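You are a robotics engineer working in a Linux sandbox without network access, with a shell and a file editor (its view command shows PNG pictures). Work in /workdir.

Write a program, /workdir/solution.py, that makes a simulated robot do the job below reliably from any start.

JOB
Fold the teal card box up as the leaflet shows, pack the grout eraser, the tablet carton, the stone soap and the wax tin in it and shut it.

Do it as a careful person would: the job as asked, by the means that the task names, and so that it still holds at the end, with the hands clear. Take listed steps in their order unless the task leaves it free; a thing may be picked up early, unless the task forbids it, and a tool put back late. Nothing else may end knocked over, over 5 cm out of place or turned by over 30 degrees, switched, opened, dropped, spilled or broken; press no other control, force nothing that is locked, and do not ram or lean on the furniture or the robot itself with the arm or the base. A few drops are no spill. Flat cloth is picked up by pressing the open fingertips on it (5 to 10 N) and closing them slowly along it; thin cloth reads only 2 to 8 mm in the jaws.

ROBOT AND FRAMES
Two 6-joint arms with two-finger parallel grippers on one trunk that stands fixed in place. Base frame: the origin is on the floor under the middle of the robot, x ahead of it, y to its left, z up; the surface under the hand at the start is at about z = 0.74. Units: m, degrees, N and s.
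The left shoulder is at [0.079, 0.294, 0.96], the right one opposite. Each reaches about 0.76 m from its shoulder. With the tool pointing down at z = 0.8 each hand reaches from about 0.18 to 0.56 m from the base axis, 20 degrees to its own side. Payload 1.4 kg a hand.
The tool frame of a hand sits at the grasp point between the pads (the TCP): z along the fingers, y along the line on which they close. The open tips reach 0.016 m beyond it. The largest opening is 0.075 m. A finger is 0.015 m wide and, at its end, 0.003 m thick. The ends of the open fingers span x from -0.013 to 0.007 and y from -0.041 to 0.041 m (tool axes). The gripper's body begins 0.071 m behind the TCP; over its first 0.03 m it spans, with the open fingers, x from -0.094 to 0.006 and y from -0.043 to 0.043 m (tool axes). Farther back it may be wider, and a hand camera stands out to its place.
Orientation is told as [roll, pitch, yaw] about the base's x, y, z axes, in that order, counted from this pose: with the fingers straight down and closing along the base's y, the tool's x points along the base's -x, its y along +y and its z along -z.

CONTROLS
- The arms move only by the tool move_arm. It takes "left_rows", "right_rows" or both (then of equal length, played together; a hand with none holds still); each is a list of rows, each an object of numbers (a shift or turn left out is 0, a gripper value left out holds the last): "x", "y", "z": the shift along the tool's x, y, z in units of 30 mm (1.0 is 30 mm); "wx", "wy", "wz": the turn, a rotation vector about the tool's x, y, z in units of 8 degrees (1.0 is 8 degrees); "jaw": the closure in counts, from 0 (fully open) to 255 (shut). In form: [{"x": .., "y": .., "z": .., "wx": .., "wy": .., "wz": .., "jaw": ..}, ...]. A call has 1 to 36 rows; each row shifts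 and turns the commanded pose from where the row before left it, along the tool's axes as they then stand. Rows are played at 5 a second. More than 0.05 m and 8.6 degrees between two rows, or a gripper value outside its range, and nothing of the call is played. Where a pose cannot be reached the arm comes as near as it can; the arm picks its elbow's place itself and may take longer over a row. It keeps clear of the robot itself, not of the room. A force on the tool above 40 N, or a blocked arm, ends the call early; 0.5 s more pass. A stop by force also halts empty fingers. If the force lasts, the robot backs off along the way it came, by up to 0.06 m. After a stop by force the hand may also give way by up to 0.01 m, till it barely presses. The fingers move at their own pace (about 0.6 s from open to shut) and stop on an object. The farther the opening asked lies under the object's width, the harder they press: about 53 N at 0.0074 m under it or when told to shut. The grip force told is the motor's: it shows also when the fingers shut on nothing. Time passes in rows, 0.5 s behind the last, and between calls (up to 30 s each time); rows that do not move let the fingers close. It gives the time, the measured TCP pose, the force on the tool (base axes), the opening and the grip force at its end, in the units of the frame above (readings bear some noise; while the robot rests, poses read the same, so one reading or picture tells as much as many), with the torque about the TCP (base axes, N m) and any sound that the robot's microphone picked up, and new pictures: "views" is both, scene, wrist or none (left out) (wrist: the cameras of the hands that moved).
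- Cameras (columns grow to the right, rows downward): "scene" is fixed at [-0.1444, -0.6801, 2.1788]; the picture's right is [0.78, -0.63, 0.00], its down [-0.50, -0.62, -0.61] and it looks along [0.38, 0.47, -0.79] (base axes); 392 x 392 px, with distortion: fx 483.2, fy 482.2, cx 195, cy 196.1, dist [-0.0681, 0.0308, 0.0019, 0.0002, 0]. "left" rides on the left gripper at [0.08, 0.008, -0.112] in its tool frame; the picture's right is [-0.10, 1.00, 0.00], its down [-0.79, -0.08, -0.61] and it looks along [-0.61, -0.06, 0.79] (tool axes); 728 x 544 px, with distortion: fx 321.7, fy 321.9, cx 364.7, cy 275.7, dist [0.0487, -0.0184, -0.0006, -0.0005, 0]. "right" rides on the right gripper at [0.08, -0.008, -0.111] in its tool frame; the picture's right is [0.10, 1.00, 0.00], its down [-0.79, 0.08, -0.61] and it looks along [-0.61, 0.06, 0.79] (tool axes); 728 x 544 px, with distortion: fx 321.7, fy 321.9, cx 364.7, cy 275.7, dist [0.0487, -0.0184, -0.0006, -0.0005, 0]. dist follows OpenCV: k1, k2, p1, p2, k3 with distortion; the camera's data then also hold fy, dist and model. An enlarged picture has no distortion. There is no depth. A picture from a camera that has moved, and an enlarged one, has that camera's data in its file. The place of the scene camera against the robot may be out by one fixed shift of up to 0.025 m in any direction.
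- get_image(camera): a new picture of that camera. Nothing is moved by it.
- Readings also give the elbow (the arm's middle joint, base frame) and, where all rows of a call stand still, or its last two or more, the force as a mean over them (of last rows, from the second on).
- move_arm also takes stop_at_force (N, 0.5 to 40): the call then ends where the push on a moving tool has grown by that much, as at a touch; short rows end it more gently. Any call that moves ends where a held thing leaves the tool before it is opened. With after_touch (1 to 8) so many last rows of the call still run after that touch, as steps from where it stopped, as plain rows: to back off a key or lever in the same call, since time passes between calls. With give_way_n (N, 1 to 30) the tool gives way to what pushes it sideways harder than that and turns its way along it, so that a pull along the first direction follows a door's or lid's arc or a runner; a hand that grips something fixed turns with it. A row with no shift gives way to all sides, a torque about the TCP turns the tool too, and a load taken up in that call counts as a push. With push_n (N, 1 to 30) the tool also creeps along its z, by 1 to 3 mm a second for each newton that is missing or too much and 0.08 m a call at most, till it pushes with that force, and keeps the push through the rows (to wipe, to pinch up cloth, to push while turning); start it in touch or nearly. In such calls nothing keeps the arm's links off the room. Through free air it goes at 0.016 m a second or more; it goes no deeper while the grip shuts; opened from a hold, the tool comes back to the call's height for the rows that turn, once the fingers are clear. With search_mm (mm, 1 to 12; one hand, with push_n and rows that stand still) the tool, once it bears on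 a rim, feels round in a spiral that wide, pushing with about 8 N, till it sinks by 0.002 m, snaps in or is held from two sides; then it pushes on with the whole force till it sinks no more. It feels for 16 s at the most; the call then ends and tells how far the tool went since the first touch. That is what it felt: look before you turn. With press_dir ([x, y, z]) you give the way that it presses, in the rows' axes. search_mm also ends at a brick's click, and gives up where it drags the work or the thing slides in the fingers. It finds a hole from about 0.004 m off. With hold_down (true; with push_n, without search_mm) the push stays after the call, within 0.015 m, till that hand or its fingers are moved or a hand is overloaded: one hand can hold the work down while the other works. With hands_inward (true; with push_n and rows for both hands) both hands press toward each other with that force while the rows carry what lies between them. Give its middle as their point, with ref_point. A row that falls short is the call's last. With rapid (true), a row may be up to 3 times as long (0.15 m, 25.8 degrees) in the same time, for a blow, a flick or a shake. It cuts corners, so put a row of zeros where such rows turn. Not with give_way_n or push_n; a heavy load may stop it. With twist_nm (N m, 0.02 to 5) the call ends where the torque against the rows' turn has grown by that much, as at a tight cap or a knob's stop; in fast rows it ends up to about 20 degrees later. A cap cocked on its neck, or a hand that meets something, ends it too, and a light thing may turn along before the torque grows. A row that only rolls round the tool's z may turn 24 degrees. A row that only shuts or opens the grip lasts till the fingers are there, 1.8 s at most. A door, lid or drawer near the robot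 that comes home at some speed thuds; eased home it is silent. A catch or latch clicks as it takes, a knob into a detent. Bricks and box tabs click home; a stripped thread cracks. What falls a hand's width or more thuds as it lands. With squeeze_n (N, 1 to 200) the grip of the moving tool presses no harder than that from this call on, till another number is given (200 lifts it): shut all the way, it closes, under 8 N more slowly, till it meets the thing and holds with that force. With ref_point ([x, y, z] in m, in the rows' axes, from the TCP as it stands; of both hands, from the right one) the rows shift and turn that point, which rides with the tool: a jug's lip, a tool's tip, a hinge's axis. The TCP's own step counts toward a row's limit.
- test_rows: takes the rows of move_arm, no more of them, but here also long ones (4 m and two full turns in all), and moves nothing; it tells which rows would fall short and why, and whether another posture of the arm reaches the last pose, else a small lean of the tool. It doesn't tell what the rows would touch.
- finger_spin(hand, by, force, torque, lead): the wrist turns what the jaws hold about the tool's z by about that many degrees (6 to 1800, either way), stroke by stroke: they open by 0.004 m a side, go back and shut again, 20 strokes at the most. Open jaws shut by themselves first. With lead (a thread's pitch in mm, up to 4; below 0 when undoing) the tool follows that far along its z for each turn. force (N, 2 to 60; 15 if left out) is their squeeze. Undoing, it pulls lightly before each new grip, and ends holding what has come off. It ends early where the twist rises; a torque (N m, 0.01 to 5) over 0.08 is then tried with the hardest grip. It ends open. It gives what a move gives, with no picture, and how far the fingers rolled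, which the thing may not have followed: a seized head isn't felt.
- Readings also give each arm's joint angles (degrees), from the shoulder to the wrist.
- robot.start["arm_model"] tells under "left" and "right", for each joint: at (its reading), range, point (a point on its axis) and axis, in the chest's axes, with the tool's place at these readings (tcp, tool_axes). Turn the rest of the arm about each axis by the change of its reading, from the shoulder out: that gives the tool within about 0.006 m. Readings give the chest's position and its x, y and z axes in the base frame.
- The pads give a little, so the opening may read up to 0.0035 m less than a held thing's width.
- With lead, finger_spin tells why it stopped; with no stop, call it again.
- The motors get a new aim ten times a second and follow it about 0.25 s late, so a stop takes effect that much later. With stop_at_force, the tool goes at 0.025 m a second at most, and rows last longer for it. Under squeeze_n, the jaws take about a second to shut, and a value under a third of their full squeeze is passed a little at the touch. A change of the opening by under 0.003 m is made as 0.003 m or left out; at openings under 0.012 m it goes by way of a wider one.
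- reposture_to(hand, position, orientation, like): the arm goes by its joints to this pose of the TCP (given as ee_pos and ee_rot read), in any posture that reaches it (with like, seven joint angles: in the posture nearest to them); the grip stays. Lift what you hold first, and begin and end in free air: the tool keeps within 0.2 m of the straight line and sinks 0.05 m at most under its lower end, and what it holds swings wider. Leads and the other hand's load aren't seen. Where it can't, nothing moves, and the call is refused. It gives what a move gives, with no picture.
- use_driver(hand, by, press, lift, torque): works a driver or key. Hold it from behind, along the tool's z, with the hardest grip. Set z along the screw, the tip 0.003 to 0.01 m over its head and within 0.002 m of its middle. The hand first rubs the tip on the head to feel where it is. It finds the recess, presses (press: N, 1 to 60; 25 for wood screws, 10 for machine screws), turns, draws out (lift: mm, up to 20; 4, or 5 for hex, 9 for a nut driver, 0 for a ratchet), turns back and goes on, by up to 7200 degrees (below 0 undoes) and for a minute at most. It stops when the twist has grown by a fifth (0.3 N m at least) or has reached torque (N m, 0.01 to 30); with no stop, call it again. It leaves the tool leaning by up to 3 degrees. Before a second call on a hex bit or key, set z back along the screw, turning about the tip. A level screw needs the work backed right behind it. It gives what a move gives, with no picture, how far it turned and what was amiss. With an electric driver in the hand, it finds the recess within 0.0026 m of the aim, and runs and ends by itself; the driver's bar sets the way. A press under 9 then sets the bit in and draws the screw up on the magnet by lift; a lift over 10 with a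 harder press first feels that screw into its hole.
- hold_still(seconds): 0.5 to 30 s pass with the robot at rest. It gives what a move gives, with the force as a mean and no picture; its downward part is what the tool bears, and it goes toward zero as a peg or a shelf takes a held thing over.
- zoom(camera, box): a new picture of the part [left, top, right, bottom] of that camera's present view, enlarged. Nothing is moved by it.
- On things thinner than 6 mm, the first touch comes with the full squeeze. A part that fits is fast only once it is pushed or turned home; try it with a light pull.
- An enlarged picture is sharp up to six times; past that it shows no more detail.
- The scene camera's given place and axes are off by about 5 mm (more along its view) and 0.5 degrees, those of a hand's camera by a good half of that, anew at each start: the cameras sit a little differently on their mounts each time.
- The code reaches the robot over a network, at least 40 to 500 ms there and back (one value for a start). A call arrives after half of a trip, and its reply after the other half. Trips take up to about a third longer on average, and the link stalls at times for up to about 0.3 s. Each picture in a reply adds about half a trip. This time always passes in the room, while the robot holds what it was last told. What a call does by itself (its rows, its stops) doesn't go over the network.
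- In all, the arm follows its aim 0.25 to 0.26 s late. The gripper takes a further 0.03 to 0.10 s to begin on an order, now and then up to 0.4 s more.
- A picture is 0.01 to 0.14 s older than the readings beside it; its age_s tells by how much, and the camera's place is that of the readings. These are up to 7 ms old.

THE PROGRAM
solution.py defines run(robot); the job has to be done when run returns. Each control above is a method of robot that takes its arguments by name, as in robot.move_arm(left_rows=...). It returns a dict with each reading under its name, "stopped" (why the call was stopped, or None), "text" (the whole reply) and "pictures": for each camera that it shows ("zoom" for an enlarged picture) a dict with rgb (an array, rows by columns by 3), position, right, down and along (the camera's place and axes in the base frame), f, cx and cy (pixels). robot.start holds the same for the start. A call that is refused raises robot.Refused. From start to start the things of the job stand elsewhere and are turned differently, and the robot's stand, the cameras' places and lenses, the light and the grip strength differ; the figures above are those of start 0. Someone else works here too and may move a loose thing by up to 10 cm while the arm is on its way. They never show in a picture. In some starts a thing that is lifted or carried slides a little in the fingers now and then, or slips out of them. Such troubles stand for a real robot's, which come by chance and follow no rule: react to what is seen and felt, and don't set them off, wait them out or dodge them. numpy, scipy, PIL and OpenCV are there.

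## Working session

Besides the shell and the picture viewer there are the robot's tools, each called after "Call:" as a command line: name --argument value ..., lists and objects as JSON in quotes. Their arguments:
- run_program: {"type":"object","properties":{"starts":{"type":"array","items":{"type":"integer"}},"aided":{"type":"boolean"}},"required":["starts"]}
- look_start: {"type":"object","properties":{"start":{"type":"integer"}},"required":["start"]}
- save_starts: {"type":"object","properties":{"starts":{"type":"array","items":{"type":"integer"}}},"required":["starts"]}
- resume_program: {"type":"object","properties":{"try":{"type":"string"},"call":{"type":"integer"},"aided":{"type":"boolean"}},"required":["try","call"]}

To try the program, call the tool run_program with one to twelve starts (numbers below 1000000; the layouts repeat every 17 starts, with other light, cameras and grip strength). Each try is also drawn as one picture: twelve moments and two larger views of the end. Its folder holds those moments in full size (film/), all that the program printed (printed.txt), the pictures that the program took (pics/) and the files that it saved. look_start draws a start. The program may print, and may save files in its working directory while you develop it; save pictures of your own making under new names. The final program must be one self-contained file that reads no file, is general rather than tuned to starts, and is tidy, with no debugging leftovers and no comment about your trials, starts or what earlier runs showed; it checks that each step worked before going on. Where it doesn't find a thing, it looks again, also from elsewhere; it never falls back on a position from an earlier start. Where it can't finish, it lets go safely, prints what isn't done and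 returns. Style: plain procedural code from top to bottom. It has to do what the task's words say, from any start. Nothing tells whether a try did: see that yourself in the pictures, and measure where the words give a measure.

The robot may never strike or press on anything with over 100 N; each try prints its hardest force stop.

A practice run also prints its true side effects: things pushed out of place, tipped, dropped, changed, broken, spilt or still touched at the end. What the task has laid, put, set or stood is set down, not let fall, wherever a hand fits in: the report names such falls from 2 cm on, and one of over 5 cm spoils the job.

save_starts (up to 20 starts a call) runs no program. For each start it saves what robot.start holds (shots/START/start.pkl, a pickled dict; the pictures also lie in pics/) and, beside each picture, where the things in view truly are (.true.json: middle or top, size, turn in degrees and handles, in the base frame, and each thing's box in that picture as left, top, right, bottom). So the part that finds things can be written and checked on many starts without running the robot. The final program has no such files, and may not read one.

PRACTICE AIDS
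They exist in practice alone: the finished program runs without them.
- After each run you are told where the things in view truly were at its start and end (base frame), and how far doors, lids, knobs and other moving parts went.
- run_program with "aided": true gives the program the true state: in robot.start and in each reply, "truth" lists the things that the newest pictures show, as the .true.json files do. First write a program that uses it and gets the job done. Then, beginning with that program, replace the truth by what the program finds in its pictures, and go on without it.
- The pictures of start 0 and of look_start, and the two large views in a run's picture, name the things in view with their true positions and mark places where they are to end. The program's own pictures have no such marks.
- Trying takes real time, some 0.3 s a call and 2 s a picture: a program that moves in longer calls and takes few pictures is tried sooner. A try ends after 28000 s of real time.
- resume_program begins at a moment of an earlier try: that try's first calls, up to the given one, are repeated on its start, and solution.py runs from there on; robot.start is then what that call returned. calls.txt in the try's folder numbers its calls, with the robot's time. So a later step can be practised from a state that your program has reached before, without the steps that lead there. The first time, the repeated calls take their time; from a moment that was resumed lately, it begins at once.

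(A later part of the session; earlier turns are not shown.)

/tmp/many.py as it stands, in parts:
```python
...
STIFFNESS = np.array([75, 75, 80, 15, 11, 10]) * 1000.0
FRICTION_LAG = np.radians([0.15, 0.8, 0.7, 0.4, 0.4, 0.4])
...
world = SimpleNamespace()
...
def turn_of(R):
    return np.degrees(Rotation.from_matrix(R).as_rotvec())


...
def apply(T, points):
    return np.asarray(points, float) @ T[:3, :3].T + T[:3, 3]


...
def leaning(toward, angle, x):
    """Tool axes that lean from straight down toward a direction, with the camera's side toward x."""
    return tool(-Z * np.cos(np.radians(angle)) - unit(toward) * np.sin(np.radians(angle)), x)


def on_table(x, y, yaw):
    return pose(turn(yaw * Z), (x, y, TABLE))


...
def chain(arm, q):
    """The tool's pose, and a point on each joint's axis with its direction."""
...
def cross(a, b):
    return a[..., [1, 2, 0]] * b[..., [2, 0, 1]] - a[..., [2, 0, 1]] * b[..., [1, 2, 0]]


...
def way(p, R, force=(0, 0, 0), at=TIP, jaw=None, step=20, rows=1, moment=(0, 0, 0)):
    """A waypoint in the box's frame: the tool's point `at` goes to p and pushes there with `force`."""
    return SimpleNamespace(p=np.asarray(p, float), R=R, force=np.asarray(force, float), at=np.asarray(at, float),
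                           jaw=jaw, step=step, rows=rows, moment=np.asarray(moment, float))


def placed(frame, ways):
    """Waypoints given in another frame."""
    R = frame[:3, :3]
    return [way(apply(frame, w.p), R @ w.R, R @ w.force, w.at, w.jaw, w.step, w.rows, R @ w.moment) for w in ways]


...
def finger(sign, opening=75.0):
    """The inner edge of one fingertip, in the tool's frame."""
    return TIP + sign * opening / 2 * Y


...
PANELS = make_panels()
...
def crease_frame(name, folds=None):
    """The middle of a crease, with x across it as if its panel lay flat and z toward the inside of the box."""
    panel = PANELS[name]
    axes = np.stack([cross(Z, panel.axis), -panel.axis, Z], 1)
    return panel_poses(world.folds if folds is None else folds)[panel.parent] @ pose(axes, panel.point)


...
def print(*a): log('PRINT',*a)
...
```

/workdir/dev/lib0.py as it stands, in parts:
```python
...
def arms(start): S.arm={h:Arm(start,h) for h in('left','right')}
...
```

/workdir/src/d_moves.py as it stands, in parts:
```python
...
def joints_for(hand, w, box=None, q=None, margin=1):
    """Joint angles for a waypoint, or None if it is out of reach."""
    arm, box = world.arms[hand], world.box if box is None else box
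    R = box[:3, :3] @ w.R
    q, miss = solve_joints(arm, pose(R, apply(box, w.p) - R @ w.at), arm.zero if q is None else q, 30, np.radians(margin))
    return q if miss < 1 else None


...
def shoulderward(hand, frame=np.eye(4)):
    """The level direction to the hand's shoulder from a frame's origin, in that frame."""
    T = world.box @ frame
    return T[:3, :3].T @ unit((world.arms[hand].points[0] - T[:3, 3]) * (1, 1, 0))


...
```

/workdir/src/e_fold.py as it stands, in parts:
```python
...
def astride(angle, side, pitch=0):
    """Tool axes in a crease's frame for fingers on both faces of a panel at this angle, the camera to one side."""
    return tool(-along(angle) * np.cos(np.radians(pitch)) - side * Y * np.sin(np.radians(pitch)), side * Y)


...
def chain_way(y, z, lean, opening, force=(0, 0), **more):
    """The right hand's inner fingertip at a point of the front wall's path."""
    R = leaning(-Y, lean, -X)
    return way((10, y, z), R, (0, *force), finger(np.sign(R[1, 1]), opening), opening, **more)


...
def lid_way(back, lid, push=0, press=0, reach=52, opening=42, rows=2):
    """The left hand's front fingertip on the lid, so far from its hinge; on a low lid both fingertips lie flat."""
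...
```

```bash
cd /workdir; F='s/ z-?[01] t0//; s/ be[+-]:-[0-9]+\??//g; s/\(the readings.*//; s/; the commanded.*//; s/ top:8[0-9]//; s/ inner:9[0-9]//; s/ wing.:9[0-9]\??//g'; echo == 4 wings; awk '/CKPT close_back/{f=1} f' runs/040_start4/log.txt | sed -E "$F" | cut -c1-170 | head -14; echo == 0 late; awk '/CKPT close_back/{f=1} f' runs/040_start0/log.txt | sed -E "$F" | grep -v "let_go\|take\|shift_box" | cut -c1-175
```

```text
== 4 wings
CKPT close_back 207 t 538.1 real 1378
209 take l [-87 0 15] e[2 -4 -3] r[0 -1 1] F[0 0 1] w3 g14 | box 2,2,1 z2 t1 back:34 wing-:28 | 
210 shift_box l [-257 -9 15] e[5 -2 -2] r[1 -1 0] F[1 0 1] w3 g14 | box -164,-21,-9 z3 t1 back:34 wing-:28 | 
211 let_go l [-87 0 80] e[2 1 -3] r[1 -1 0] F[1 0 -1] w36 g0 | box 6,3,1 back:33 wing-:28 | 
  SURVEY [308. 294.] -89 box 6,3,1 back:33 wing-:28 t 552.3 n 213
215 bend l [-65 195 10] e[4 0 -1] r[0 -1 0] F[-2 -4 5] w2 g23 | box 7,9,1 z35 t31 back:31? wing-:153? | 
217 bend l [-79 132 138] e[3 1 -1] r[1 -1 0] F[0 2 -1] w30 g0 | box 8,-9,1 back:32? | 
  SURVEY [299. 286.] -88 box 8,-9,1 back:32? t 592.4 n 219
221 bend l [65 195 10] e[6 -11 -6] r[-2 -1 0] F[0 -5 8] w0 g22 | box -29,-10,17 z34 t30 back:30 | 
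223 bend l [79 134 137] e[0 0 1] r[1 -1 0] F[1 2 0] w30 g0 | box -29,-10,17 z34 t30 back:30 | 
  SURVEY [288. 315.] -71 box -29,-10,17 z34 t30 back:30 t 632.4 n 225
227 bend l [65 195 10] e[9 -15 -4] r[-4 -2 0] F[2 -4 6] w0 g0 | box -0,-0,-0 z34 t30 back:30? | 
229 bend l [79 138 135] e[1 -1 0] r[1 -2 0] F[1 3 -1] w30 g0 | box -2,4,2 z34 t30 back:30 | 
  SURVEY [291. 318.] -69 box -2,4,2 z34 t30 back:30 t 672.3 n 231
== 0 late
CKPT close_back 214 t 534.0 real 1407
216 bend l [-65 195 10] e[-4 -2 -2] r[0 2 -1] F[-2 -3 5] w2 g53 | box -11,7,-3 z35 t31 back:32 wing-:157? | 
218 bend l [-79 137 136] e[-1 -3 -3] r[1 1 0] F[1 2 -1] w30 g0 | box -8,-2,-1 back:32 | 
  SURVEY [344. 146.] -85 box -8,-2,-1 back:32 t 573.4 n 220
  SURVEY [314. 305.] -90 box -4,6,-0 back:32 t 584.9 n 226
228 bend l [65 195 10] e[-2 -3 -2] r[0 1 0] F[0 -1 4] w3 g11 | box 0,13,1 z34 t31 back:31 wing+:154? | 
230 bend l [79 135 137] e[-1 -1 -2] r[1 1 0] F[0 3 0] w30 g0 | box -4,-1,-0 back:31 | 
  SURVEY [313. 309.] -90 box -4,-1,-0 back:31 t 628.7 n 232
  SURVEY [349. 145.] -12 box -1,4,-0 back:31 t 641.8 n 238
240 bend l [-18 227 19] e[-1 3 2] r[2 0 0] F[0 -2 9] w3 g12 | box -1,13,0 z35 t31 back:31 flap:115 | 
242 bend l [-18 197 167] e[-1 0 -1] r[2 -1 0] F[0 0 -1] w30 g0 | box -1,-6,0 back:32 flap:60 | 
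  SURVEY [347. 139.] -12 box -1,-6,0 back:32 flap:60 t 662.6 n 244
CKPT shape_lid 244 t 662.6 real 1742
  SURVEY [355. 117.] 0 box -4,1,-0 back:32 flap:60? t 680.4 n 254
257 pack r [26 -255 31] e[-3 1 -4] r[0 1 0] F[1 1 1] w66 g0 | box -0,0,0 back:32? flap:60 | 
263 pack r [26 -255 9] e[-3 -3 -5] r[0 1 0] F[-1 0 3] w42 g26 | box -0,0,0 back:32? flap:60 | 
264 pack r [26 -255 68] e[0 -1 -3] r[0 0 0] F[0 0 -2] w42 g26 | box -0,0,0 back:32? flap:60 | 
266 pack r [-36 25 35] e[-1 -4 -9] r[-1 0 0] F[-2 -2 -1] w42 g27 | box -0,0,0 back:32 flap:60? | 
272 pack r [-36 25 78] e[1 0 -4] r[0 0 0] F[-4 -6 1] w49 g0 | box -0,0,0 back:32 flap:60? | 
eraser[ 114. -171.    4.]-101t0 carton[-32.  24.   2.]-180t0 soap[  96. -269.    4.]-101t0 tin[  44. -157.    4.]169t0
  SURVEY [298. 119.] 0 box -1,3,-0 back:32 flap:60? t 720.9 n 281
284 pack r [153 -271 32] e[-1 -1 -3] r[0 0 0] F[1 1 1] w62 g0 | box 0,0,0 back:32? flap:60 | 
290 pack r [153 -271 10] e[-3 -2 -5] r[0 0 0] F[-1 0 1] w38 g22 | box 0,0,0 back:32? flap:60 | 
291 pack r [153 -271 69] e[0 -2 -3] r[0 0 0] F[-1 1 -1] w38 g21 | box 0,0,0 back:32? flap:60 | 
293 pack r [37 28 35] e[-3 0 -6] r[0 0 0] F[2 4 1] w38 g21 | box 0,0,0 back:32 flap:60? | 
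297 pack r [37 28 78] e[1 -2 -5] r[0 0 0] F[-2 -3 0] w45 g0 | box 0,0,0 back:32 flap:60? | 
eraser[ 171. -173.    4.]-101t0 carton[-32.  23.   2.]-180t0 soap[41. 26.  3.]-179t0 tin[ 100. -159.    4.]169t0
  SURVEY [333. 129.] -1 box -6,13,-1 back:32 flap:60? t 758.5 n 306
309 pack r [139 -181 31] e[-5 0 -3] r[0 0 0] F[-4 -3 2] w54 g0 | box 0,0,-0 back:32? flap:60 | 
315 pack r [139 -181 9] e[-1 -2 -3] r[0 0 0] F[-2 -1 0] w29 g26 | box 0,0,-0 back:32? flap:60 | 
316 pack r [139 -181 68] e[-1 -1 -2] r[0 0 0] F[0 0 -1] w29 g26 | box 0,0,-0 back:32? flap:60 | 
318 pack r [-36 -24 35] e[-3 0 -1] r[0 0 0] F[-1 0 1] w29 g26 | box 0,0,-0 back:32 flap:60? | 
324 pack r [-36 -24 78] e[0 -2 -3] r[0 0 0] F[0 1 -1] w36 g0 | box 0,-1,-0 back:32 flap:60? | 
eraser[-35. -28.   2.]-180t0 carton[-30.  21.   2.]-180t0 soap[46. 18.  3.]-171t0 tin[  68. -168.    4.]170t0
328 pack r [68 -168 31] e[-2 -3 -3] r[0 0 0] F[-1 -2 1] w69 g0 | box 0,-1,-0 back:32? flap:60 | 
333 pack r [68 -168 9] e[-2 -1 -5] r[0 0 0] F[0 0 2] w43 g21 | box 0,-1,-0 back:32? flap:60 | 
334 pack r [68 -168 68] e[-1 0 -1] r[0 0 0] F[-1 0 -1] w43 g21 | box 0,-1,-0 back:32? flap:60 | 
336 pack r [37 -22 35] e[-2 -2 -4] r[0 0 0] F[1 1 2] w43 g21 | box 0,-1,-0 back:32 flap:60? | 
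342 pack r [37 -22 78] e[-2 -1 -4] r[0 0 0] F[-2 -4 -2] w51 g0 | box 3,2,1 back:32 flap:60? | 
eraser[-32. -27.   2.]-180t0 carton[-27.  24.   2.]-179t0 soap[51. 25.  3.]-170t0 tin[ 37. -21.   2.]-35t0
  SURVEY [336. 131.] 0 box 3,2,1 back:32 flap:60? t 811.4 n 345
CKPT pack_all 345 t 811.4 real 2102
348 lower_lid r [0 -70 38] e[-1 4 1] r[1 0 0] F[-1 -1 2] w0 g0 | box 0,2,0 back:32? flap:60 | 
350 lower_lid l [0 131 108] e[-4 -3 -4] r[0 0 0] F[2 3 -1] w0 g40 | box 0,2,0 back:59 lid:3 flap:60 | 
351 lower_lid l [0 69 98] e[-5 -1 -6] r[1 0 0] F[2 2 -1] w42 g0 | box -1,2,0 back:89 lid:5 flap:60? | 
352 lower_lid l [0 23 77] e[-3 4 -6] r[2 0 0] F[-2 4 5] w42 g0 | box -1,1,0 back:91 lid:58 flap:60 | 
353 lower_lid l [0 20 70] e[-3 4 -7] r[2 0 0] F[1 3 12] w42 g0 | box -1,1,0 back:91 lid:67 flap:60 | 
354 tuck_flap r [0 -70 84] e[-1 -1 -3] r[0 0 0] F[-2 -2 1] w0 g0 | box -1,1,0 back:91 lid:67 flap:60 | 
355 tuck_flap r [0 -60 72] e[-2 2 -4] r[0 0 0] F[-2 -3 1] w0 g0 | box -1,1,0 back:91 lid:67 flap:90 | 
356 tuck_flap l [0 20 71] e[-3 2 -7] r[2 0 0] F[2 7 17] w42 g0 | box -1,1,0 back:91 lid:68 flap:91 | 
357 insist r [0 -48 67] e[-2 11 4] r[1 -1 1] F[-3 -6 -1] w0 g0 | box -1,1,0 back:91 lid:67 flap:137 | 
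358 both [ 0. 16. 60.] e[-4.  1. -4.] [  0. -51.  49.] e[-2. 11.  4.] | box -1,0,0 back:91 lid:77 flap:142 | 
359 both [ 0. 15. 57.] e[-4. -0. -2.] [  0. -75.  54.] e[-1. -2. -3.] | box -2,-4,0 back:91 be-:98 lid:77 flap:98 be+:97 | 
360 tuck_flap r [0 -110 100] e[-1 -1 -3] r[0 0 0] F[2 2 -1] w0 g0 | box -2,-4,0 back:91 be-:98 lid:77 flap:98 be+:97 | 
362 shut_lid l [0 15 49] e[-4 -1 6] r[-1 1 0] F[-2 6 25] w42 g0 | box -2,-5,0 back:91 be-:98 lid:77 flap:98 be+:97 | 
364 lift_off l [0 36 120] e[-4 4 -6] r[2 -1 0] F[0 0 0] w42 g0 | box -2,-7,0 back:74 lid:56 flap:75 | 
  SURVEY [334. 124.] 0 box -2,-7,0 back:74 lid:56 flap:75 t 856.7 n 366
box 0,-0,0 back:50 lid:45 flap:75
CKPT shut 367 t 862.4 real 2238
```

```bash
cd /workdir; tail -7 runs/040_start9/log.txt | cut -c1-200; grep -h " bend l \[-\?6" runs/040_*/log.txt | grep -o "w[0-9]* g[0-9]*" | tr '\n' ' '; echo; grep -B12 -A1 "meet the other arm" runs/040_start5/log.txt | cut -c1-140 | grep -v "take\|let_go" | head -16; cat dev/sim.py | head -150
```

```text
75 bend l [69 0 13] e[23 22 55] r[1 -10 3] F[0 0 1] w0 g41 | box 0,-0,-0 z0 t0 side+:28 | 
77 bend l [89 0 81] e[7 26 78] r[5 -11 3] F[-1 -1 -2] w30 g0 | box 0,-0,-0 z0 t0 side+:28 | 
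  SURVEY [440. 154.] -103 box 0,-0,-0 z0 t0 side+:28 t 194.3 n 81
83 bend l [69 0 13] e[22 19 53] r[0 -10 3] F[0 -1 2] w0 g41 | box 0,-0,-0 z0 t0 side+:28 | 
85 bend l [89 0 81] e[6 27 78] r[5 -11 3] F[1 -1 -1] w30 g0 | box 0,-0,-0 z0 t0 side+:28 | 
  SURVEY [440. 154.] -103 box 0,-0,-0 z0 t0 side+:28 t 230.3 n 89
FAILED raising a side
w3 g53 w3 g53 w2 g53 w3 g11 w4 g49 w4 g50 w4 g58 w3 g58 w3 g52 w4 g13 w4 g55 w4 g55 w3 g60 w4 g24 w2 g23 w0 g22 w0 g0 w0 g34 w3 g61 w3 g59 w0 g40 w0 g40 w0 g41 w0 g41 
CKPT close_front 253 t 594.6 real 1505
256 hold_down r [0 -54 42] e[-2 3 -2] r[1 -1 0] F[-1 -1 16] w0 g46 | box 0,0,-0 z0 t0 be-:-12 be+:-13 | 
258 turn_ear l [69 29 28] e[-3 4 -5] r[0 0 -2] F[-1 4 4] w2 g60 | box -1,-0,1 z0 t0 be-:-12? be+:148 | 
260 turn_ear l [49 64 80] e[1 1 -2] r[1 0 -1] F[0 0 -1] w24 g0 | box -1,-0,1 z0 t0 be-:-12? | 
262 turn_ear l [-73 37 28] e[0 -8 -6] r[-1 0 -3] F[0 -5 4] w2 g60 | box -1,-0,1 z0 t0 be-:157 | 
264 turn_ear l [-57 64 80] e[0 1 -3] r[1 0 0] F[-1 0 -1] w24 g0 | box -1,-0,1 z0 t0  | 
266 lift_off r [0 -54 90] e[-3 4 -3] r[1 0 0] F[-2 -1 0] w0 g46 | box -1,-0,1 z1 t0  | 
  SURVEY [370. 142.] -8 box -1,-0,1 z1 t0  t 683.1 n 271
274 shift_box l [-40 90 15] e[2 3 -3] r[1 0 0] F[-3 0 0] w2 g60 | box -19,7,-74 z3 t1  | 
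  SURVEY [352. 152.] -82 box -2,-3,-1 z0 t0  t 699.3 n 279
   TEXT right hand out of reach, approached as far as the arm can: row 7 (row 7: the arm would meet the other arm; short by 0.009 m and 0.0 
PRINT Trouble with raising the back wall: out of reach
--
282 back_off r [222 37 128] e[-1 3 -3] r[0 0 0] F[1 -2 -2] w36 g0 | box 0,0,-0 z0 t0  | 
283 back_off r [221 33 162] e[-1 3 -3] r[0 0 0] F[0 0 -2] w36 g0 | box 0,0,-0 z0 t0  | 
284 back_off r [221 33 222] e[0 2 -3] r[0 0 0] F[0 -3 -1] w36 g0 | box 0,0,-0 z0 t0  | 
"""My own rough model of the robot and the box, for designing moves: python3 dev/sim.py START [x y yaw] [hinge=angle ...]"""
import sys,os,pickle,runpy,json,glob,time,numpy as np,mujoco,cv2
from scipy.spatial.transform import Rotation as Rot
OUT=os.environ.get('OUT','/tmp/sim'); os.makedirs(OUT,exist_ok=True); os.chdir(OUT); open('log.txt','w')
G=runpy.run_path(os.environ.get('SOL','/workdir/solution.py'))['run'].__globals__; g=type('g',(),G); W=G['world']
P=G['PANELS']; HANDS=G['HANDS']; chain=G['chain']; sag=G['sag']; pose=G['pose']; turn=G['turn']
LONG={'side-':'left side','side+':'right side','front ear-':'left front ear','front ear+':'right front ear','back ear-':'left back ear','back ear+':'right back ear','front':'front wall','top':'wall top','inner':'inner wall','back':'back wall','lid':'lid','flap':'lid flap','wing-':'left lid wing','wing+':'right lid wing'}
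E_=float(os.environ.get('EAR',127)); LEN={'side':127,'front ear':E_,'back ear':E_,'front':float(os.environ.get('FRONT',100)),'top':float(os.environ.get("TOP",200)),'inner':float(os.environ.get("TOP",200)),'back':140,'lid':140,'flap':140,'wing':127}
f=lambda v,s=1e-3:' '.join(f'{x*s:.6g}' for x in np.ravel(v))
quat=lambda R:f(Rot.from_matrix(R).as_quat()[[3,0,1,2]],1)
def build(st,things,box,err):
    assets=[]; act=[]; eq=[]
    def mesh(n,V,rgba,extra=''):
        assets.append(f'<mesh name="{n}" vertex="{f(V)}"/>'); return f'<geom name="{n}" type="mesh" mesh="{n}" rgba="{rgba}" {extra}/>'
    def bx(n,lo,hi,rgba,extra=''): lo,hi=np.array(lo,float),np.array(hi,float); return f'<geom name="{n}" type="box" pos="{f((lo+hi)/2)}" size="{f((hi-lo)/2)}" rgba="{rgba}" {extra}/>'
    arms={}; s=''
    for k,h in enumerate(HANDS):
        a=arms[h]=G['make_arm'](st,h); a.seat=np.eye(4); G['set_errors'](a,G['USUAL_ERRORS']+err[k]); prev=np.zeros(3); c=f'contype="{2<<k}" conaffinity="{1|(4>>k)}"'; dark='.25 .25 .28 1' if k==0 else '.35 .25 .25 1'
        for i in range(6):
            kp=G['STIFFNESS'][i]/1000
            s+=f'<body pos="{f(a.points[i]-prev)}" gravcomp="1"><inertial pos="0 0 0" mass="{[.2,.3,1.2,.8,.3,.3][i]}" diaginertia="1e-3 1e-3 1e-3"/><joint name="{h}{i}" axis="{f(a.axes[i],1)}" damping="{[5,5,5,1.2,1.2,1][i]}" armature="{[.03,.03,.03,.005,.005,.005][i]}" frictionloss="{kp*G["FRICTION_LAG"][i]*1.1}" solreffriction="0.004 1" solimpfriction=".99 .99 .001"/>'
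            if 0<i<5: s+=f'<geom name="{h[0]}.link{i}" type="capsule" fromto="0 0 0 {f(a.points[i+1]-a.points[i])}" size=".03" rgba=".8 .8 .8 1" {c}/>'
            act.append(f'<position joint="{h}{i}" kp="{kp}"/>'); prev=a.points[i]
        s+=f'<body name="{h}" pos="{f(a.home[:3,3]-prev)}" quat="{quat(a.home[:3,:3])}" gravcomp="1"><inertial pos="-.04 0 -.1" mass=".5" diaginertia="1e-3 1e-3 1e-3"/>'
        s+=bx(h[0]+'.body',(-96,-43,-100),(6,43,-68),dark,c)+bx(h[0]+'.cam',(62,-24,-135),(105,24,-98),dark,c)+bx(h[0]+'.arm',(0,-15,-125),(70,15,-108),dark,c)+f'<geom name="{h[0]}.motor" type="cylinder" fromto="-.0445 0 -.1 -.0445 0 -.15" size=".03" rgba="{dark}" {c}/>'
        for sg in (1,-1):
            n=h[0]+'.f'+'+-'[sg<0]; sec=lambda z,x0,x1,t:[(x,sg*y,z) for x in (x0,x1) for y in (0,t)]
            s+=f'<body gravcomp="1"><inertial pos="0 0 0" mass=".08" diaginertia="1e-4 1e-4 1e-4"/><joint name="{n}" type="slide" axis="0 {sg} 0" damping="30" armature=".5" frictionloss="1" range="0 .0375"/>'
            s+=mesh(n,sec(16,-7,4,2.2)+sec(-9,-29.5,4,7),dark,c+f' friction="{os.environ.get("PAD",.9)}" priority="1" solref="{os.environ.get("SR",.004)} 1" solimp="{os.environ.get("SI",".98 .998 .0005")}"')+mesh(n+'2',sec(-9,-29.5,4,7)+sec(-54,-70,6,26)+sec(-68,-80,6,26),dark,c+' friction=".6" priority="1"')+'</body>'
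        act.append(f'<position joint="{h[0]}.f+" kp="28800" forcerange="-106 106"/>'); eq.append(f'<joint joint1="{h[0]}.f+" joint2="{h[0]}.f-" solref=".004 1" solimp=".999 .999 .001"/>')
        s+='</body>'*7
    def panel(n,org):
        p=P[n]; o=np.zeros(3) if p.point is None else p.point; V=p.outline.copy(); col='.1 .6 .6 1' if n.rstrip('+-') in('floor','front','side','back','lid') else '.15 .75 .55 1'
        if n=='inner': V=V[[4,5,6,7]]
        if n=='floor': V=V*(0.985,0.98)
        area=cv2.contourArea(V.astype('float32')); m=area*0.55e-6*5
        t=f'<body name="{n}" pos="{f(o-org)}" gravcomp="0.8">' if p.parent else f'<body name="floor" pos="{f(box[:3,3])}" quat="{quat(box[:3,:3])}" gravcomp="0.8"><freejoint name="floor"/>'
        if p.parent: t+=f'<joint name="{n}" axis="{f(p.axis,1)}" stiffness="{LEN[n.rstrip("+-")]*0.047*57.3e-3*float(os.environ.get('K',1))}" damping=".004" armature="5e-5" range="-30 175"/>'
        t+=mesh(n,[np.r_[v,z]-o for v in V for z in (0,2.8)],col,f'mass="{m}"')
        return t+''.join(panel(c,o) for c in P if P[c].parent==n)+'</body>'
    s+=panel('floor',np.zeros(3))
    for t in things:
        if 'yaw' not in t or 'centre' not in t: continue
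        n=t['name']; R=turn([0,0,t['yaw']]); z=np.array(t['size'])*1000; c=np.array(t['centre'])*1000
        if 'tray' in n:
            s+=f'<body name="{n}" pos="{f((c[0],c[1],740))}" quat="{quat(R)}">'+bx('tray',(-85,-110,0),(85,110,4),'.5 .5 .5 1')+''.join(bx(f'tray{i}',lo+(0,),hi+(12,),'.5 .5 .5 1') for i,(lo,hi) in enumerate([((-85,-110),(-82,110)),((82,-110),(85,110)),((-85,-110),(85,-107)),((-85,107),(85,110))]))+'</body>'
        elif 'teal' not in n:
            s+=f'<body name="{n}" pos="{f((c[0],c[1],744.05+z[2]/2))}" quat="{quat(R)}"><freejoint/><geom name="{n}" mass=".04" rgba=".7 .4 .2 1" '+(f'type="cylinder" size="{f(z[1:]/2)}"' if 'tin' in n else f'type="box" size="{f(z/2)}"')+'/></body>'
    x=f'''<mujoco><option timestep=".002" integrator="implicitfast" cone="elliptic" impratio="10" iterations="30" tolerance="1e-6"><flag sleep="disable"/></option><default><geom friction="{os.environ.get('MU',.5)}" solref=".004 1" solimp=".98 .998 .0005"/></default><asset>{''.join(assets)}</asset><worldbody>
    <geom name="table" type="plane" pos="0 0 .74" size="2 2 .1" rgba=".8 .75 .65 1"/>{s}</worldbody><equality>{''.join(eq)}</equality><actuator>{''.join(act)}</actuator></mujoco>'''
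    return mujoco.MjModel.from_xml_string(x),arms
class Robot:
    class Refused(Exception): pass
    def __init__(s,n,box=None,folds={},seed=None):
        st=s.st=pickle.load(open(f'/workdir/shots/{n}/start.pkl','rb')); s.things={t['name']:t for p in glob.glob(f'/workdir/shots/{n}/pics/*.true.json') for t in json.load(open(p))['things']}
        b=s.things['teal card box']; box=box or (b['centre'][0]*1000,b['centre'][1]*1000,b['yaw'])
        err=np.zeros((2,17)) if seed is None else np.random.default_rng(seed).normal(size=(2,17))*np.r_[.1,.06,.08,.3,.3,.5,np.zeros(11)]
        s.m,s.arms=build(st,s.things.values(),pose(turn([0,0,box[2]]),(*box[:2],740)),err); m=s.m; d=s.d=mujoco.MjData(m); s.S=S=type(W)()
        s.hq=np.array([m.joint(n).qposadr[0] for n in LONG]); s.k0=m.jnt_stiffness.copy(); S.rest=np.array([folds.get(n,0.) for n in LONG],float); d.qpos[s.hq]=np.radians(S.rest); S.latched=False
        s.jq={h:m.joint(h+'0').qposadr[0]+np.arange(6) for h in HANDS}; s.ja={h:7*k+np.arange(6) for k,h in enumerate(HANDS)}; S.cmd={}; S.q={}; S.jaw={h:75. for h in HANDS}; S.sq={h:53 for h in HANDS}
        for h in HANDS:
            a=s.arms[h]; q=S.q[h]=np.radians(st[h+'_joint angles'])[[0,1,3,4,5,6]]; d.qpos[s.jq[h]]=d.ctrl[s.ja[h]]=q+sag(a,q)-a.zero; S.cmd[h]=chain(a.told,q)[0]
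            d.joint(h[0]+'.f+').qpos=d.joint(h[0]+'.f-').qpos=d.ctrl[s.ja[h][0]+6]=.0375
        s.snd=[]; s.seen={}; s.film=[]; s.run(.3); s.start=s.reply(None)|{k:st[k] for k in('arm_model','chest axes','chest position','pictures')}
    def save(s,n): pickle.dump((s.d.qpos.copy(),s.d.qvel.copy(),s.d.ctrl.copy(),s.d.time,vars(s.S)),open(f'/tmp/sim/state_{n}.pkl','wb'))
    def load(s,n): s.d.qpos[:],s.d.qvel[:],s.d.ctrl[:],s.d.time,v=pickle.load(open(f'/tmp/sim/state_{n}.pkl','rb')); vars(s.S).update(v); s.run(.04)
    def q(s,h): a=s.arms[h]; q=s.d.qpos[s.jq[h]]+a.zero; return q-sag(a,q)
    def wrench(s,h):
        T,p,ax=chain(s.arms[h],s.d.qpos[s.jq[h]]+s.arms[h].zero); J=np.hstack([np.cross(ax,T[:3,3]-p),ax]); tau=-G['STIFFNESS']*(s.d.ctrl[s.ja[h]]-s.d.qpos[s.jq[h]])+np.array([5,5,5,1.2,1.2,1])*1000*s.d.qvel[s.jq[h]]
        return np.r_[np.linalg.lstsq(J[:,:3],tau,rcond=1e-3)[0],0,0,0]
    def run(s,T,goal={}):
        m,d,S=s.m,s.d,s.S; n=max(1,round(T/.02)); c0=d.ctrl.copy()
        for i in range(n):
            for h in HANDS:
                if h in goal: d.ctrl[s.ja[h]]=c0[s.ja[h]]+(goal[h]-c0[s.ja[h]])*(i+1)/n
                j=s.ja[h][0]+6; d.ctrl[j]+=np.clip((S.jaw[h] if S.jaw[h]>.1 else -8)/2000-d.ctrl[j],-.00125,.00125); m.actuator_forcerange[j,0]=-2*S.sq[h]
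            th=np.degrees(d.qpos[s.hq]); e=np.maximum(25,.5*abs(th)); S.rest=np.clip(S.rest,th-e,th+e); S.rest+=np.where(th-S.rest>15,np.maximum(.6*th-S.rest,0),0)*.02/9
            m.qpos_spring[s.hq]=np.radians(S.rest); i_=list(LONG).index('inner'); m.jnt_stiffness[:]=s.k0
            tip=G['apply'](G['panel_poses'](dict(zip(LONG,th)))['inner'],(0,-164.6,1.4))
            if not S.latched and tip[1]<-58.5 and tip[2]<2.5 and th[i_]>45: S.latched=True; s.snd.append('click')
            if S.latched:
                for k in('front','top','inner'): m.jnt_stiffness[m.joint(k).id]=8; m.qpos_spring[m.joint(k).qposadr[0]]=np.pi/2
            mujoco.mj_step(m,d,10)
            for k,v in s.contacts().items(): s.seen[k]=max(v,s.seen.get(k,0))
    def contacts(s):
        o={}; d=s.d; F=d.efc_force; ad=d.contact.efc_address
        for (a,b),e in zip(d.contact.geom,ad):
            if e>=0 and F[e]>0.1: k=(a,b); o[k]=o.get(k,0)+F[e]
        return o
    def touch(s,ever=False):
        o=s.seen if ever else s.contacts(); N=lambda i:s.m.geom(i).name.replace('front ear','fe').replace('back ear','be').rstrip('2'); D={}
        for (a,b),v in o.items():
            if v>.6 and not(N(a) in('top','inner') and '.' not in N(b) and N(b)[:2] in('fe','si')) and N(b)!='tray' and not('table' in N(a) and '.' not in N(b)): k=N(a)+'/'+N(b); D[k]=max(v,D.get(k,0))
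        r=' '.join(f'{k}:{v:.0f}' for k,v in D.items()); s.seen={}; r+=''.join(f' {k}{v:.0f}' for k,v in s.flag.items())+(f' hh{s.hh:.0f}' if s.hh<60 else ''); s.hh=999; s.flag={}; return r
    def reply(s,stop):
        r={'stopped':stop,'text':'\n'.join([stop or '']+s.snd),'t':round(s.d.time,1),'pictures':{}}; s.snd=[]; T=[]
        for h in HANDS:
            q=s.q(h); X=chain(s.arms[h].told,q)[0]; w=s.wrench(h)
            r|={h+'_ee_pos':X[:3,3]/1000,h+'_ee_rot':Rot.from_matrix(X[:3,:3]@np.diag([-1,1,-1])).as_euler('xyz',degrees=True),h+'_joint angles':np.insert(np.degrees(q),2,0),h+'_opening':2*s.d.joint(h[0]+'.f+').qpos[0],h+'_gripper_force':abs(s.d.actuator_force[s.ja[h][0]+6])/2,h+'_force':w[:3],h+'_moment':w[3:]}
        for n,t in s.things.items():
            if n=='teal card box' or 'teal' not in n and 'yaw' in t and 'centre' in t:
                b=s.d.body('floor' if 'teal' in n else n); R=b.xmat.reshape(3,3); T.append(t|{'centre':b.xpos+(0,0,.001*('teal' in n)),'yaw':np.degrees(np.arctan2(R[1,0],R[0,0])),'tilt':round(np.degrees(np.arccos(min(1,R[2,2]))))})
        r['truth']=T+[{'name':'teal card box '+LONG[n],'now':np.degrees(s.d.qpos[j])} for n,j in zip(LONG,s.hq)]; return r
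    def move_arm(s,left_rows=(),right_rows=(),squeeze_n=None,**kw):
        S=s.S; rows={'left':left_rows,'right':right_rows}; stop=None; s.run(.2)
        for i in range(max(map(len,rows.values()))):
            goal={}
            for h,R in rows.items():
                if not R: continue
                r=R[i]; a=s.arms[h]; S.cmd[h]=S.cmd[h]@pose(turn([8*r.get(k,0) for k in('wx','wy','wz')]),[30*r.get(k,0) for k in 'xyz'])
                q,e=G['solve_joints'](a.told,S.cmd[h],S.q[h]); S.q[h]=q; goal[h]=q+sag(a,s.q(h))-a.zero
                if e>3: stop='out of reach'
                if 'jaw' in r: S.jaw[h]=75*(1-r['jaw']/255)
                if squeeze_n: S.sq[h]=min(53,squeeze_n)
            s.run(.2,goal); s.watch()
            if any(np.linalg.norm(s.wrench(h)[:3])>40 for h in goal): stop='force'
            if stop:
                for h in HANDS: q=S.q[h]=s.q(h); S.cmd[h]=chain(s.arms[h].told,q)[0]; s.d.ctrl[s.ja[h]]=s.d.qpos[s.jq[h]]
                break
        s.run(.5); return s.reply(stop)
    def watch(s):
        m,d=s.m,s.d; GG=[[i for i in range(m.ngeom) if m.geom(i).name.startswith(h[0]+'.')] for h in HANDS]
        if np.linalg.norm(d.body('left').xpos-d.body('right').xpos)<.4:
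            s.hh=min(s.hh,1000*min(mujoco.mj_geomDistance(m,d,a,b,.1,None) or 1 for a in GG[0] for b in GG[1]))
        for h in HANDS:
            b=d.body(h); T=pose(b.xmat.reshape(3,3),b.xpos*1000); mo,ca=G['apply'](T,[(-44.5,0,-125),(100,0,-112)])
            if mo[0]<230 and abs(mo[1])<460: s.flag[h[0]+'MOTOR']=min(s.flag.get(h[0]+'MOTOR',999),mo[0])
            if np.hypot(ca[0]-60,abs(ca[1])-300)<85 or ca[0]<160 and ca[2]<875: s.flag[h[0]+'CAM']=ca[0]
    hh=999; flag={}
    def quiet(s):
        if s.flag or s.hh<40: G['log']('   NEAR',s.flag,round(s.hh))
        s.touch(True)
    def hold_still(s,seconds): s.run(seconds); return s.reply(None)
    def get_image(s,camera): return {}
    def view(s,eye=(1,-.8,.7),at=(0,0,30),span=380,size=(400,300)):
        b=s.d.body('floor'); R=turn([0,0,np.degrees(np.arctan2(b.xmat[3],b.xmat[0]))]); z=-R@G['unit'](eye); x=G['unit'](np.cross(z,[0,0,1])); y=np.cross(z,x); o=b.xpos+R@at/1000-z*1.2; w,h=size
        u,v=np.meshgrid(np.arange(w)-w/2,np.arange(h)-h/2); V=z+(u[...,None]*x+v[...,None]*y)*span/1200/w; N=w*h; gid=np.zeros(N,'i4'); dist=np.zeros(N); nr=np.zeros(3*N)
        mujoco.mj_multiRay(s.m,s.d,o,V.ravel(),None,1,-1,gid,dist,nr,N,5.); sh=.55+.45*abs(nr.reshape(-1,3)@G['unit'](-z*.5+x*.4+(0,0,.8)))
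        im=(s.m.geom_rgba[gid,:3]*sh[:,None]*255).reshape(h,w,3); e=gid.reshape(h,w); im[1:,1:][(e[1:,1:]!=e[:-1,1:])|(e[1:,1:]!=e[1:,:-1])]*=.6; return im.astype('uint8')
    def snap(s,tag='',**k):
        im=s.view(**k); cv2.putText(im,tag,(4,14),0,.5,(0,0,0),1); s.film.append(im)
    def reel(s):
        F=s.film; c=min(4,len(F)); F=F+[F[0]*0]*(-len(F)%c); cv2.imwrite('/workdir/dev/o.png',np.vstack([np.hstack(F[i:i+c]) for i in range(0,len(F),c)])[...,::-1])
if __name__=='__main__':
    A=sys.argv[2:]; kv=dict((a.split('=')[0].replace('fe','front ear').replace('be','back ear'),float(a.split('=')[1])) for a in A if '=' in a); box=[float(a) for a in A if '=' not in a]; seed=kv.pop('seed',None)
    r=Robot(int(sys.argv[1]),box,kv,seed and int(seed)); G['SIM']=r; t0=time.time()
    try: G['run'](r)
    finally:
        if r.film: r.reel()
        print(open('log.txt').read(),f'sim {r.d.time:.0f} s real {time.time()-t0:.0f} s')
```

```bash
cd /workdir; sed -n '/^50 /,/^69 /p' runs/040_start9/log.txt | cut -c1-300; sed -n '52,60p' runs/040_start9/calls.txt | cut -c1-200; grep -h "TEXT" runs/04*/log.txt runs/039*/log.txt | grep -v "stopped in\|out of reach\|heard: click" | sed -E 's/[0-9]+/N/g' | cut -c1-260 | sort | uniq -c | sort -rn | head
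```

```text
52 79.4 s move_arm
53 82.0 s move_arm
54 83.4 s move_arm
55 83.6 s get_image
56 85.7 s move_arm
57 85.9 s get_image
58 88.7 s move_arm
59 95.3 s move_arm
60 112.9 s hold_still
      1    TEXT the right upper arm leant on something, up to N N
```

```bash
cd /workdir; cut -c1-200 runs/040_start9/log.txt | sed -n 4,24p; grep -B2 -A2 "leant on" runs/04*/log.txt runs/039*/log.txt | cut -c1-220; cat runs/040_start9/printed.txt | head; ls runs/040_start9
```

```text
34 pry l [99 0 7] e[1 -2 -1] r[0 0 -1] F[0 3 0] w75 g0 | box 0,-0,0 z0 t0  | 
39 pry l [99 0 1] e[-1 -3 -3] r[-1 0 0] F[0 0 17] w68 g8 | box 2,0,1 z0 t0  | 
40 pry l [62 0 3] e[-7 -4 -11] r[0 1 0] F[-1 0 19] w42 g0 | box 3,1,0 z0 t0 side+:8 | 
41 pry l [62 0 48] e[0 1 -2] r[0 0 0] F[0 0 -1] w75 g0 | box 2,-1,0 z0 t0 side+:8 | 
  SURVEY [436. 146.] -102 box 2,-1,0 z0 t0 side+:8 t 64.0 n 45
47 pry l [99 0 7] e[1 -2 -2] r[0 0 0] F[0 2 1] w75 g0 | box 0,0,0 z0 t0 side+:8 | 
51 pry l [99 0 1] e[0 -4 -3] r[-1 0 0] F[2 2 17] w63 g8 | box 2,0,0 z0 t0 side+:8 | 
52 pry l [67 0 3] e[1 -4 -8] r[0 0 0] F[2 1 22] w48 g3 | box 0,0,0 z0 t0 side+:62 | 
53 pry l [67 0 48] e[12 28 75] r[5 -12 2] F[-1 -4 0] w75 g0 | box -9,2,-1 z0 t0 side+:28 | 
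  SURVEY [440. 154.] -103 box -9,2,-1 z0 t0 side+:28 t 85.7 n 57
59 bend l [69 0 13] e[22 20 53] r[0 -10 3] F[1 -2 2] w0 g40 | box 0,-0,-0 z0 t0 side+:28 | 
61 bend l [89 0 81] e[6 27 78] r[5 -11 3] F[1 0 -2] w30 g0 | box 0,-0,-0 z0 t0 side+:28 | 
  SURVEY [440. 154.] -103 box 0,-0,-0 z0 t0 side+:28 t 122.0 n 65
67 bend l [69 0 13] e[22 21 55] r[1 -10 3] F[0 0 2] w0 g40 | box 0,-0,-0 z0 t0 side+:28 | 
69 bend l [89 0 81] e[6 27 78] r[5 -11 3] F[0 -1 -2] w30 g0 | box 0,-0,-0 z0 t0 side+:28 | 
  SURVEY [440. 154.] -103 box 0,-0,-0 z0 t0 side+:28 t 158.1 n 73
75 bend l [69 0 13] e[23 22 55] r[1 -10 3] F[0 0 1] w0 g41 | box 0,-0,-0 z0 t0 side+:28 | 
77 bend l [89 0 81] e[7 26 78] r[5 -11 3] F[-1 -1 -2] w30 g0 | box 0,-0,-0 z0 t0 side+:28 | 
  SURVEY [440. 154.] -103 box 0,-0,-0 z0 t0 side+:28 t 194.3 n 81
83 bend l [69 0 13] e[22 19 53] r[0 -10 3] F[0 -1 2] w0 g41 | box 0,-0,-0 z0 t0 side+:28 | 
85 bend l [89 0 81] e[6 27 78] r[5 -11 3] F[1 -1 -1] w30 g0 | box 0,-0,-0 z0 t0 side+:28 | 
runs/040_start10/log.txt-  SURVEY [ 270. -441.] 18 box 9,-522,9 z181 t4 inner:123 be-:-20 be+:-19 top:54 t 351.4 n 141
runs/040_start10/log.txt-PRINT Trouble with moving the box: out of reach
runs/040_start10/log.txt:   TEXT the right upper arm leant on something, up to 4 N
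runs/040_start10/log.txt-  SURVEY [ 277. -425.] 21 box -0,-0,-0 z159 t29 inner:140 be-:-20? lid:62 flap:4 be+:-19? top:10 t 353.9 n 142
runs/040_start10/log.txt-PRINT Trouble with moving the box: out of reach
calls.txt
ck_cal.pkl
ck_n45.pkl
ck_n57.pkl
ck_n65.pkl
ck_n73.pkl
ck_n81.pkl
ck_n89.pkl
film
film.png
log.txt
pics
printed.txt
shots.pkl
solution.py
watchdog.txt
```

```bash
cd /workdir; cat dev/reach.py | head -20; cat > /tmp/gap.py <<'E'
exec(open('/workdir/dev/reach.py').read())
import builtins; print=builtins.print
def gap(hand,box,w,e=(0,0,0)):
    world.box=on_table(*box); arm=world.arms[hand]; q=joints_for(hand,w); T,points,axes=chain(arm,q); p=apply(world.box,w.p)
    push=cross(axes,p-points)@world.box[:3,:3]@w.force; d=push/STIFFNESS+np.sign(push)*FRICTION_LAG
    T2=chain(arm,q+d)[0]; return np.linalg.norm(T2[:3,3]-T[:3,3]-world.box[:3,:3]@np.array(e,float)).round(),np.linalg.norm(turn_of(T2[:3,:3]@T[:3,:3].T)).round(1),np.degrees(d).round(1)
for b in ((403,258,-19),(412,252,-20),(423,282,0),(405,277,-10),(400,251,-10)): print('hold',b,gap('right',b,way((0,-148,3),leaning(-Y,52,-X),-16*Z)))
world.folds=dict.fromkeys(PANELS,0.)
for b,n,e in (((436,146,-102),'side+',(1,-4,-8)),((411,209,-112),'side+',(0,0,-8)),((365,315,-86),'side+',(0,0,-8)),((403,304,-81),'side-',(0,0,-8)),((371,352,-74),'side-',(0,0,-8))):
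    world.box=on_table(*b); f=crease_frame(n); side=np.sign(shoulderward('left',f)[1]); outer=np.sign(astride(90,side)[0,1])
    print('pry',b,gap('left',b,placed(f,[way((-22,0,1.4),astride(130,side),-22*Z,finger(-outer,66))])[0],e))
print('lock',gap('right',(370,142,-9),chain_way(-31,30,2,37,(5,-20)),(0,3,19)),gap('right',(370,142,-9),chain_way(-63,18,0,0,(1,-22)),(0,3,4)))
print('shut',gap('left',(335,131,0),lid_way(89,91,1,18),(0,0,6)))
E
timeout 100 python3 /tmp/gap.py
```

```text
import runpy,pickle,numpy as np
G=runpy.run_path('/workdir/solution.py')['run'].__globals__; globals().update({k:v for k,v in G.items() if k[0]!='_'})
class R: start=pickle.load(open('/workdir/shots/6/start.pkl','rb'))
begin(R)
def ok(h,box,ws,margin=3):
    a=world.arms[h]; q=a.zero; Q=[]
    for w in ws:
        Rr=box[:3,:3]@w.R; q,e=solve_joints(a,pose(Rr,apply(box,w.p)-Rr@w.at),q,60,np.radians(margin)); Q.append(np.degrees(q))
        if e>0.5 or not np.radians(22)<q[2]<np.radians(150): return None
    return np.array(Q)
def B(x,y,yaw): return pose(turn(Z*yaw),(x,y,740))
def J(h,box,w):
    a=world.arms[h]; L=a.limits.copy(); a.limits=np.radians([[-170,170],[-88,118],[2,175],[-170,170],[-30,210],[-270,270]]); R=box[:3,:3]@w.R
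    q,e=solve_joints(a,pose(R,apply(box,w.p)-R@w.at),a.zero,100); a.limits=L; T=chain(a,q)[0]
    return ' '.join(f'{x:4.0f}'+('!' if not l[0]+.05<np.radians(x)<l[1]-.05 else ' ') for x,l in zip(np.degrees(q),L))+f' e{e:.0f} mot{apply(T,(-44.5,0,-125))[0]:.0f} cam{apply(T,(100,0,-112)).round()}'
hold (403, 258, -19) (np.float64(130.0), np.float64(20.9), array([ 0.2,  6.7,  3.9, 10.3,  6.1, -3.5]))
hold (412, 252, -20) (np.float64(130.0), np.float64(20.9), array([ 0.2,  6.7,  3.9, 10.3,  6.1, -3.5]))
hold (423, 282, 0) (np.float64(128.0), np.float64(18.4), array([ 0.2,  7.3,  4. ,  6.1,  9.8, -3.5]))
hold (405, 277, -10) (np.float64(129.0), np.float64(19.8), array([ 0.2,  6.9,  4. ,  8.6,  7.8, -3.5]))
hold (400, 251, -10) (np.float64(120.0), np.float64(19.1), array([ 0.2,  6.6,  3.8,  8.3,  8.1, -3.5]))
pry (436, 146, -102) (np.float64(87.0), np.float64(13.3), array([ 0.2,  7.4,  3.6, -2.6, 11.3, -3.8]))
pry (411, 209, -112) (np.float64(66.0), np.float64(10.4), array([ 0.2,  6.4,  2.7, -6.3,  9.8, -3.8]))
pry (365, 315, -86) (np.float64(57.0), np.float64(11.2), array([ 0.2,  5.5,  2.5, -4.7, 10.6, -3.8]))
pry (403, 304, -81) (np.float64(61.0), np.float64(10.2), array([-0.2,  6. ,  2.6, -6.4, -9.6,  3.8]))
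pry (371, 352, -74) (np.float64(56.0), np.float64(10.4), array([-0.2,  5.6,  2.4, -6.2, -9.8,  3.8]))
lock (np.float64(104.0), np.float64(7.3), array([ 1.2,  7.8,  3.4, -4.5,  2.9,  1.4])) (np.float64(101.0), np.float64(10.1), array([ 0.4,  8.5,  4. , -3.2,  3.9,  0.6]))
shut (np.float64(45.0), np.float64(5.5), array([ 0.4,  4.8,  2.8, -2.9,  2.9,  0.6]))
```

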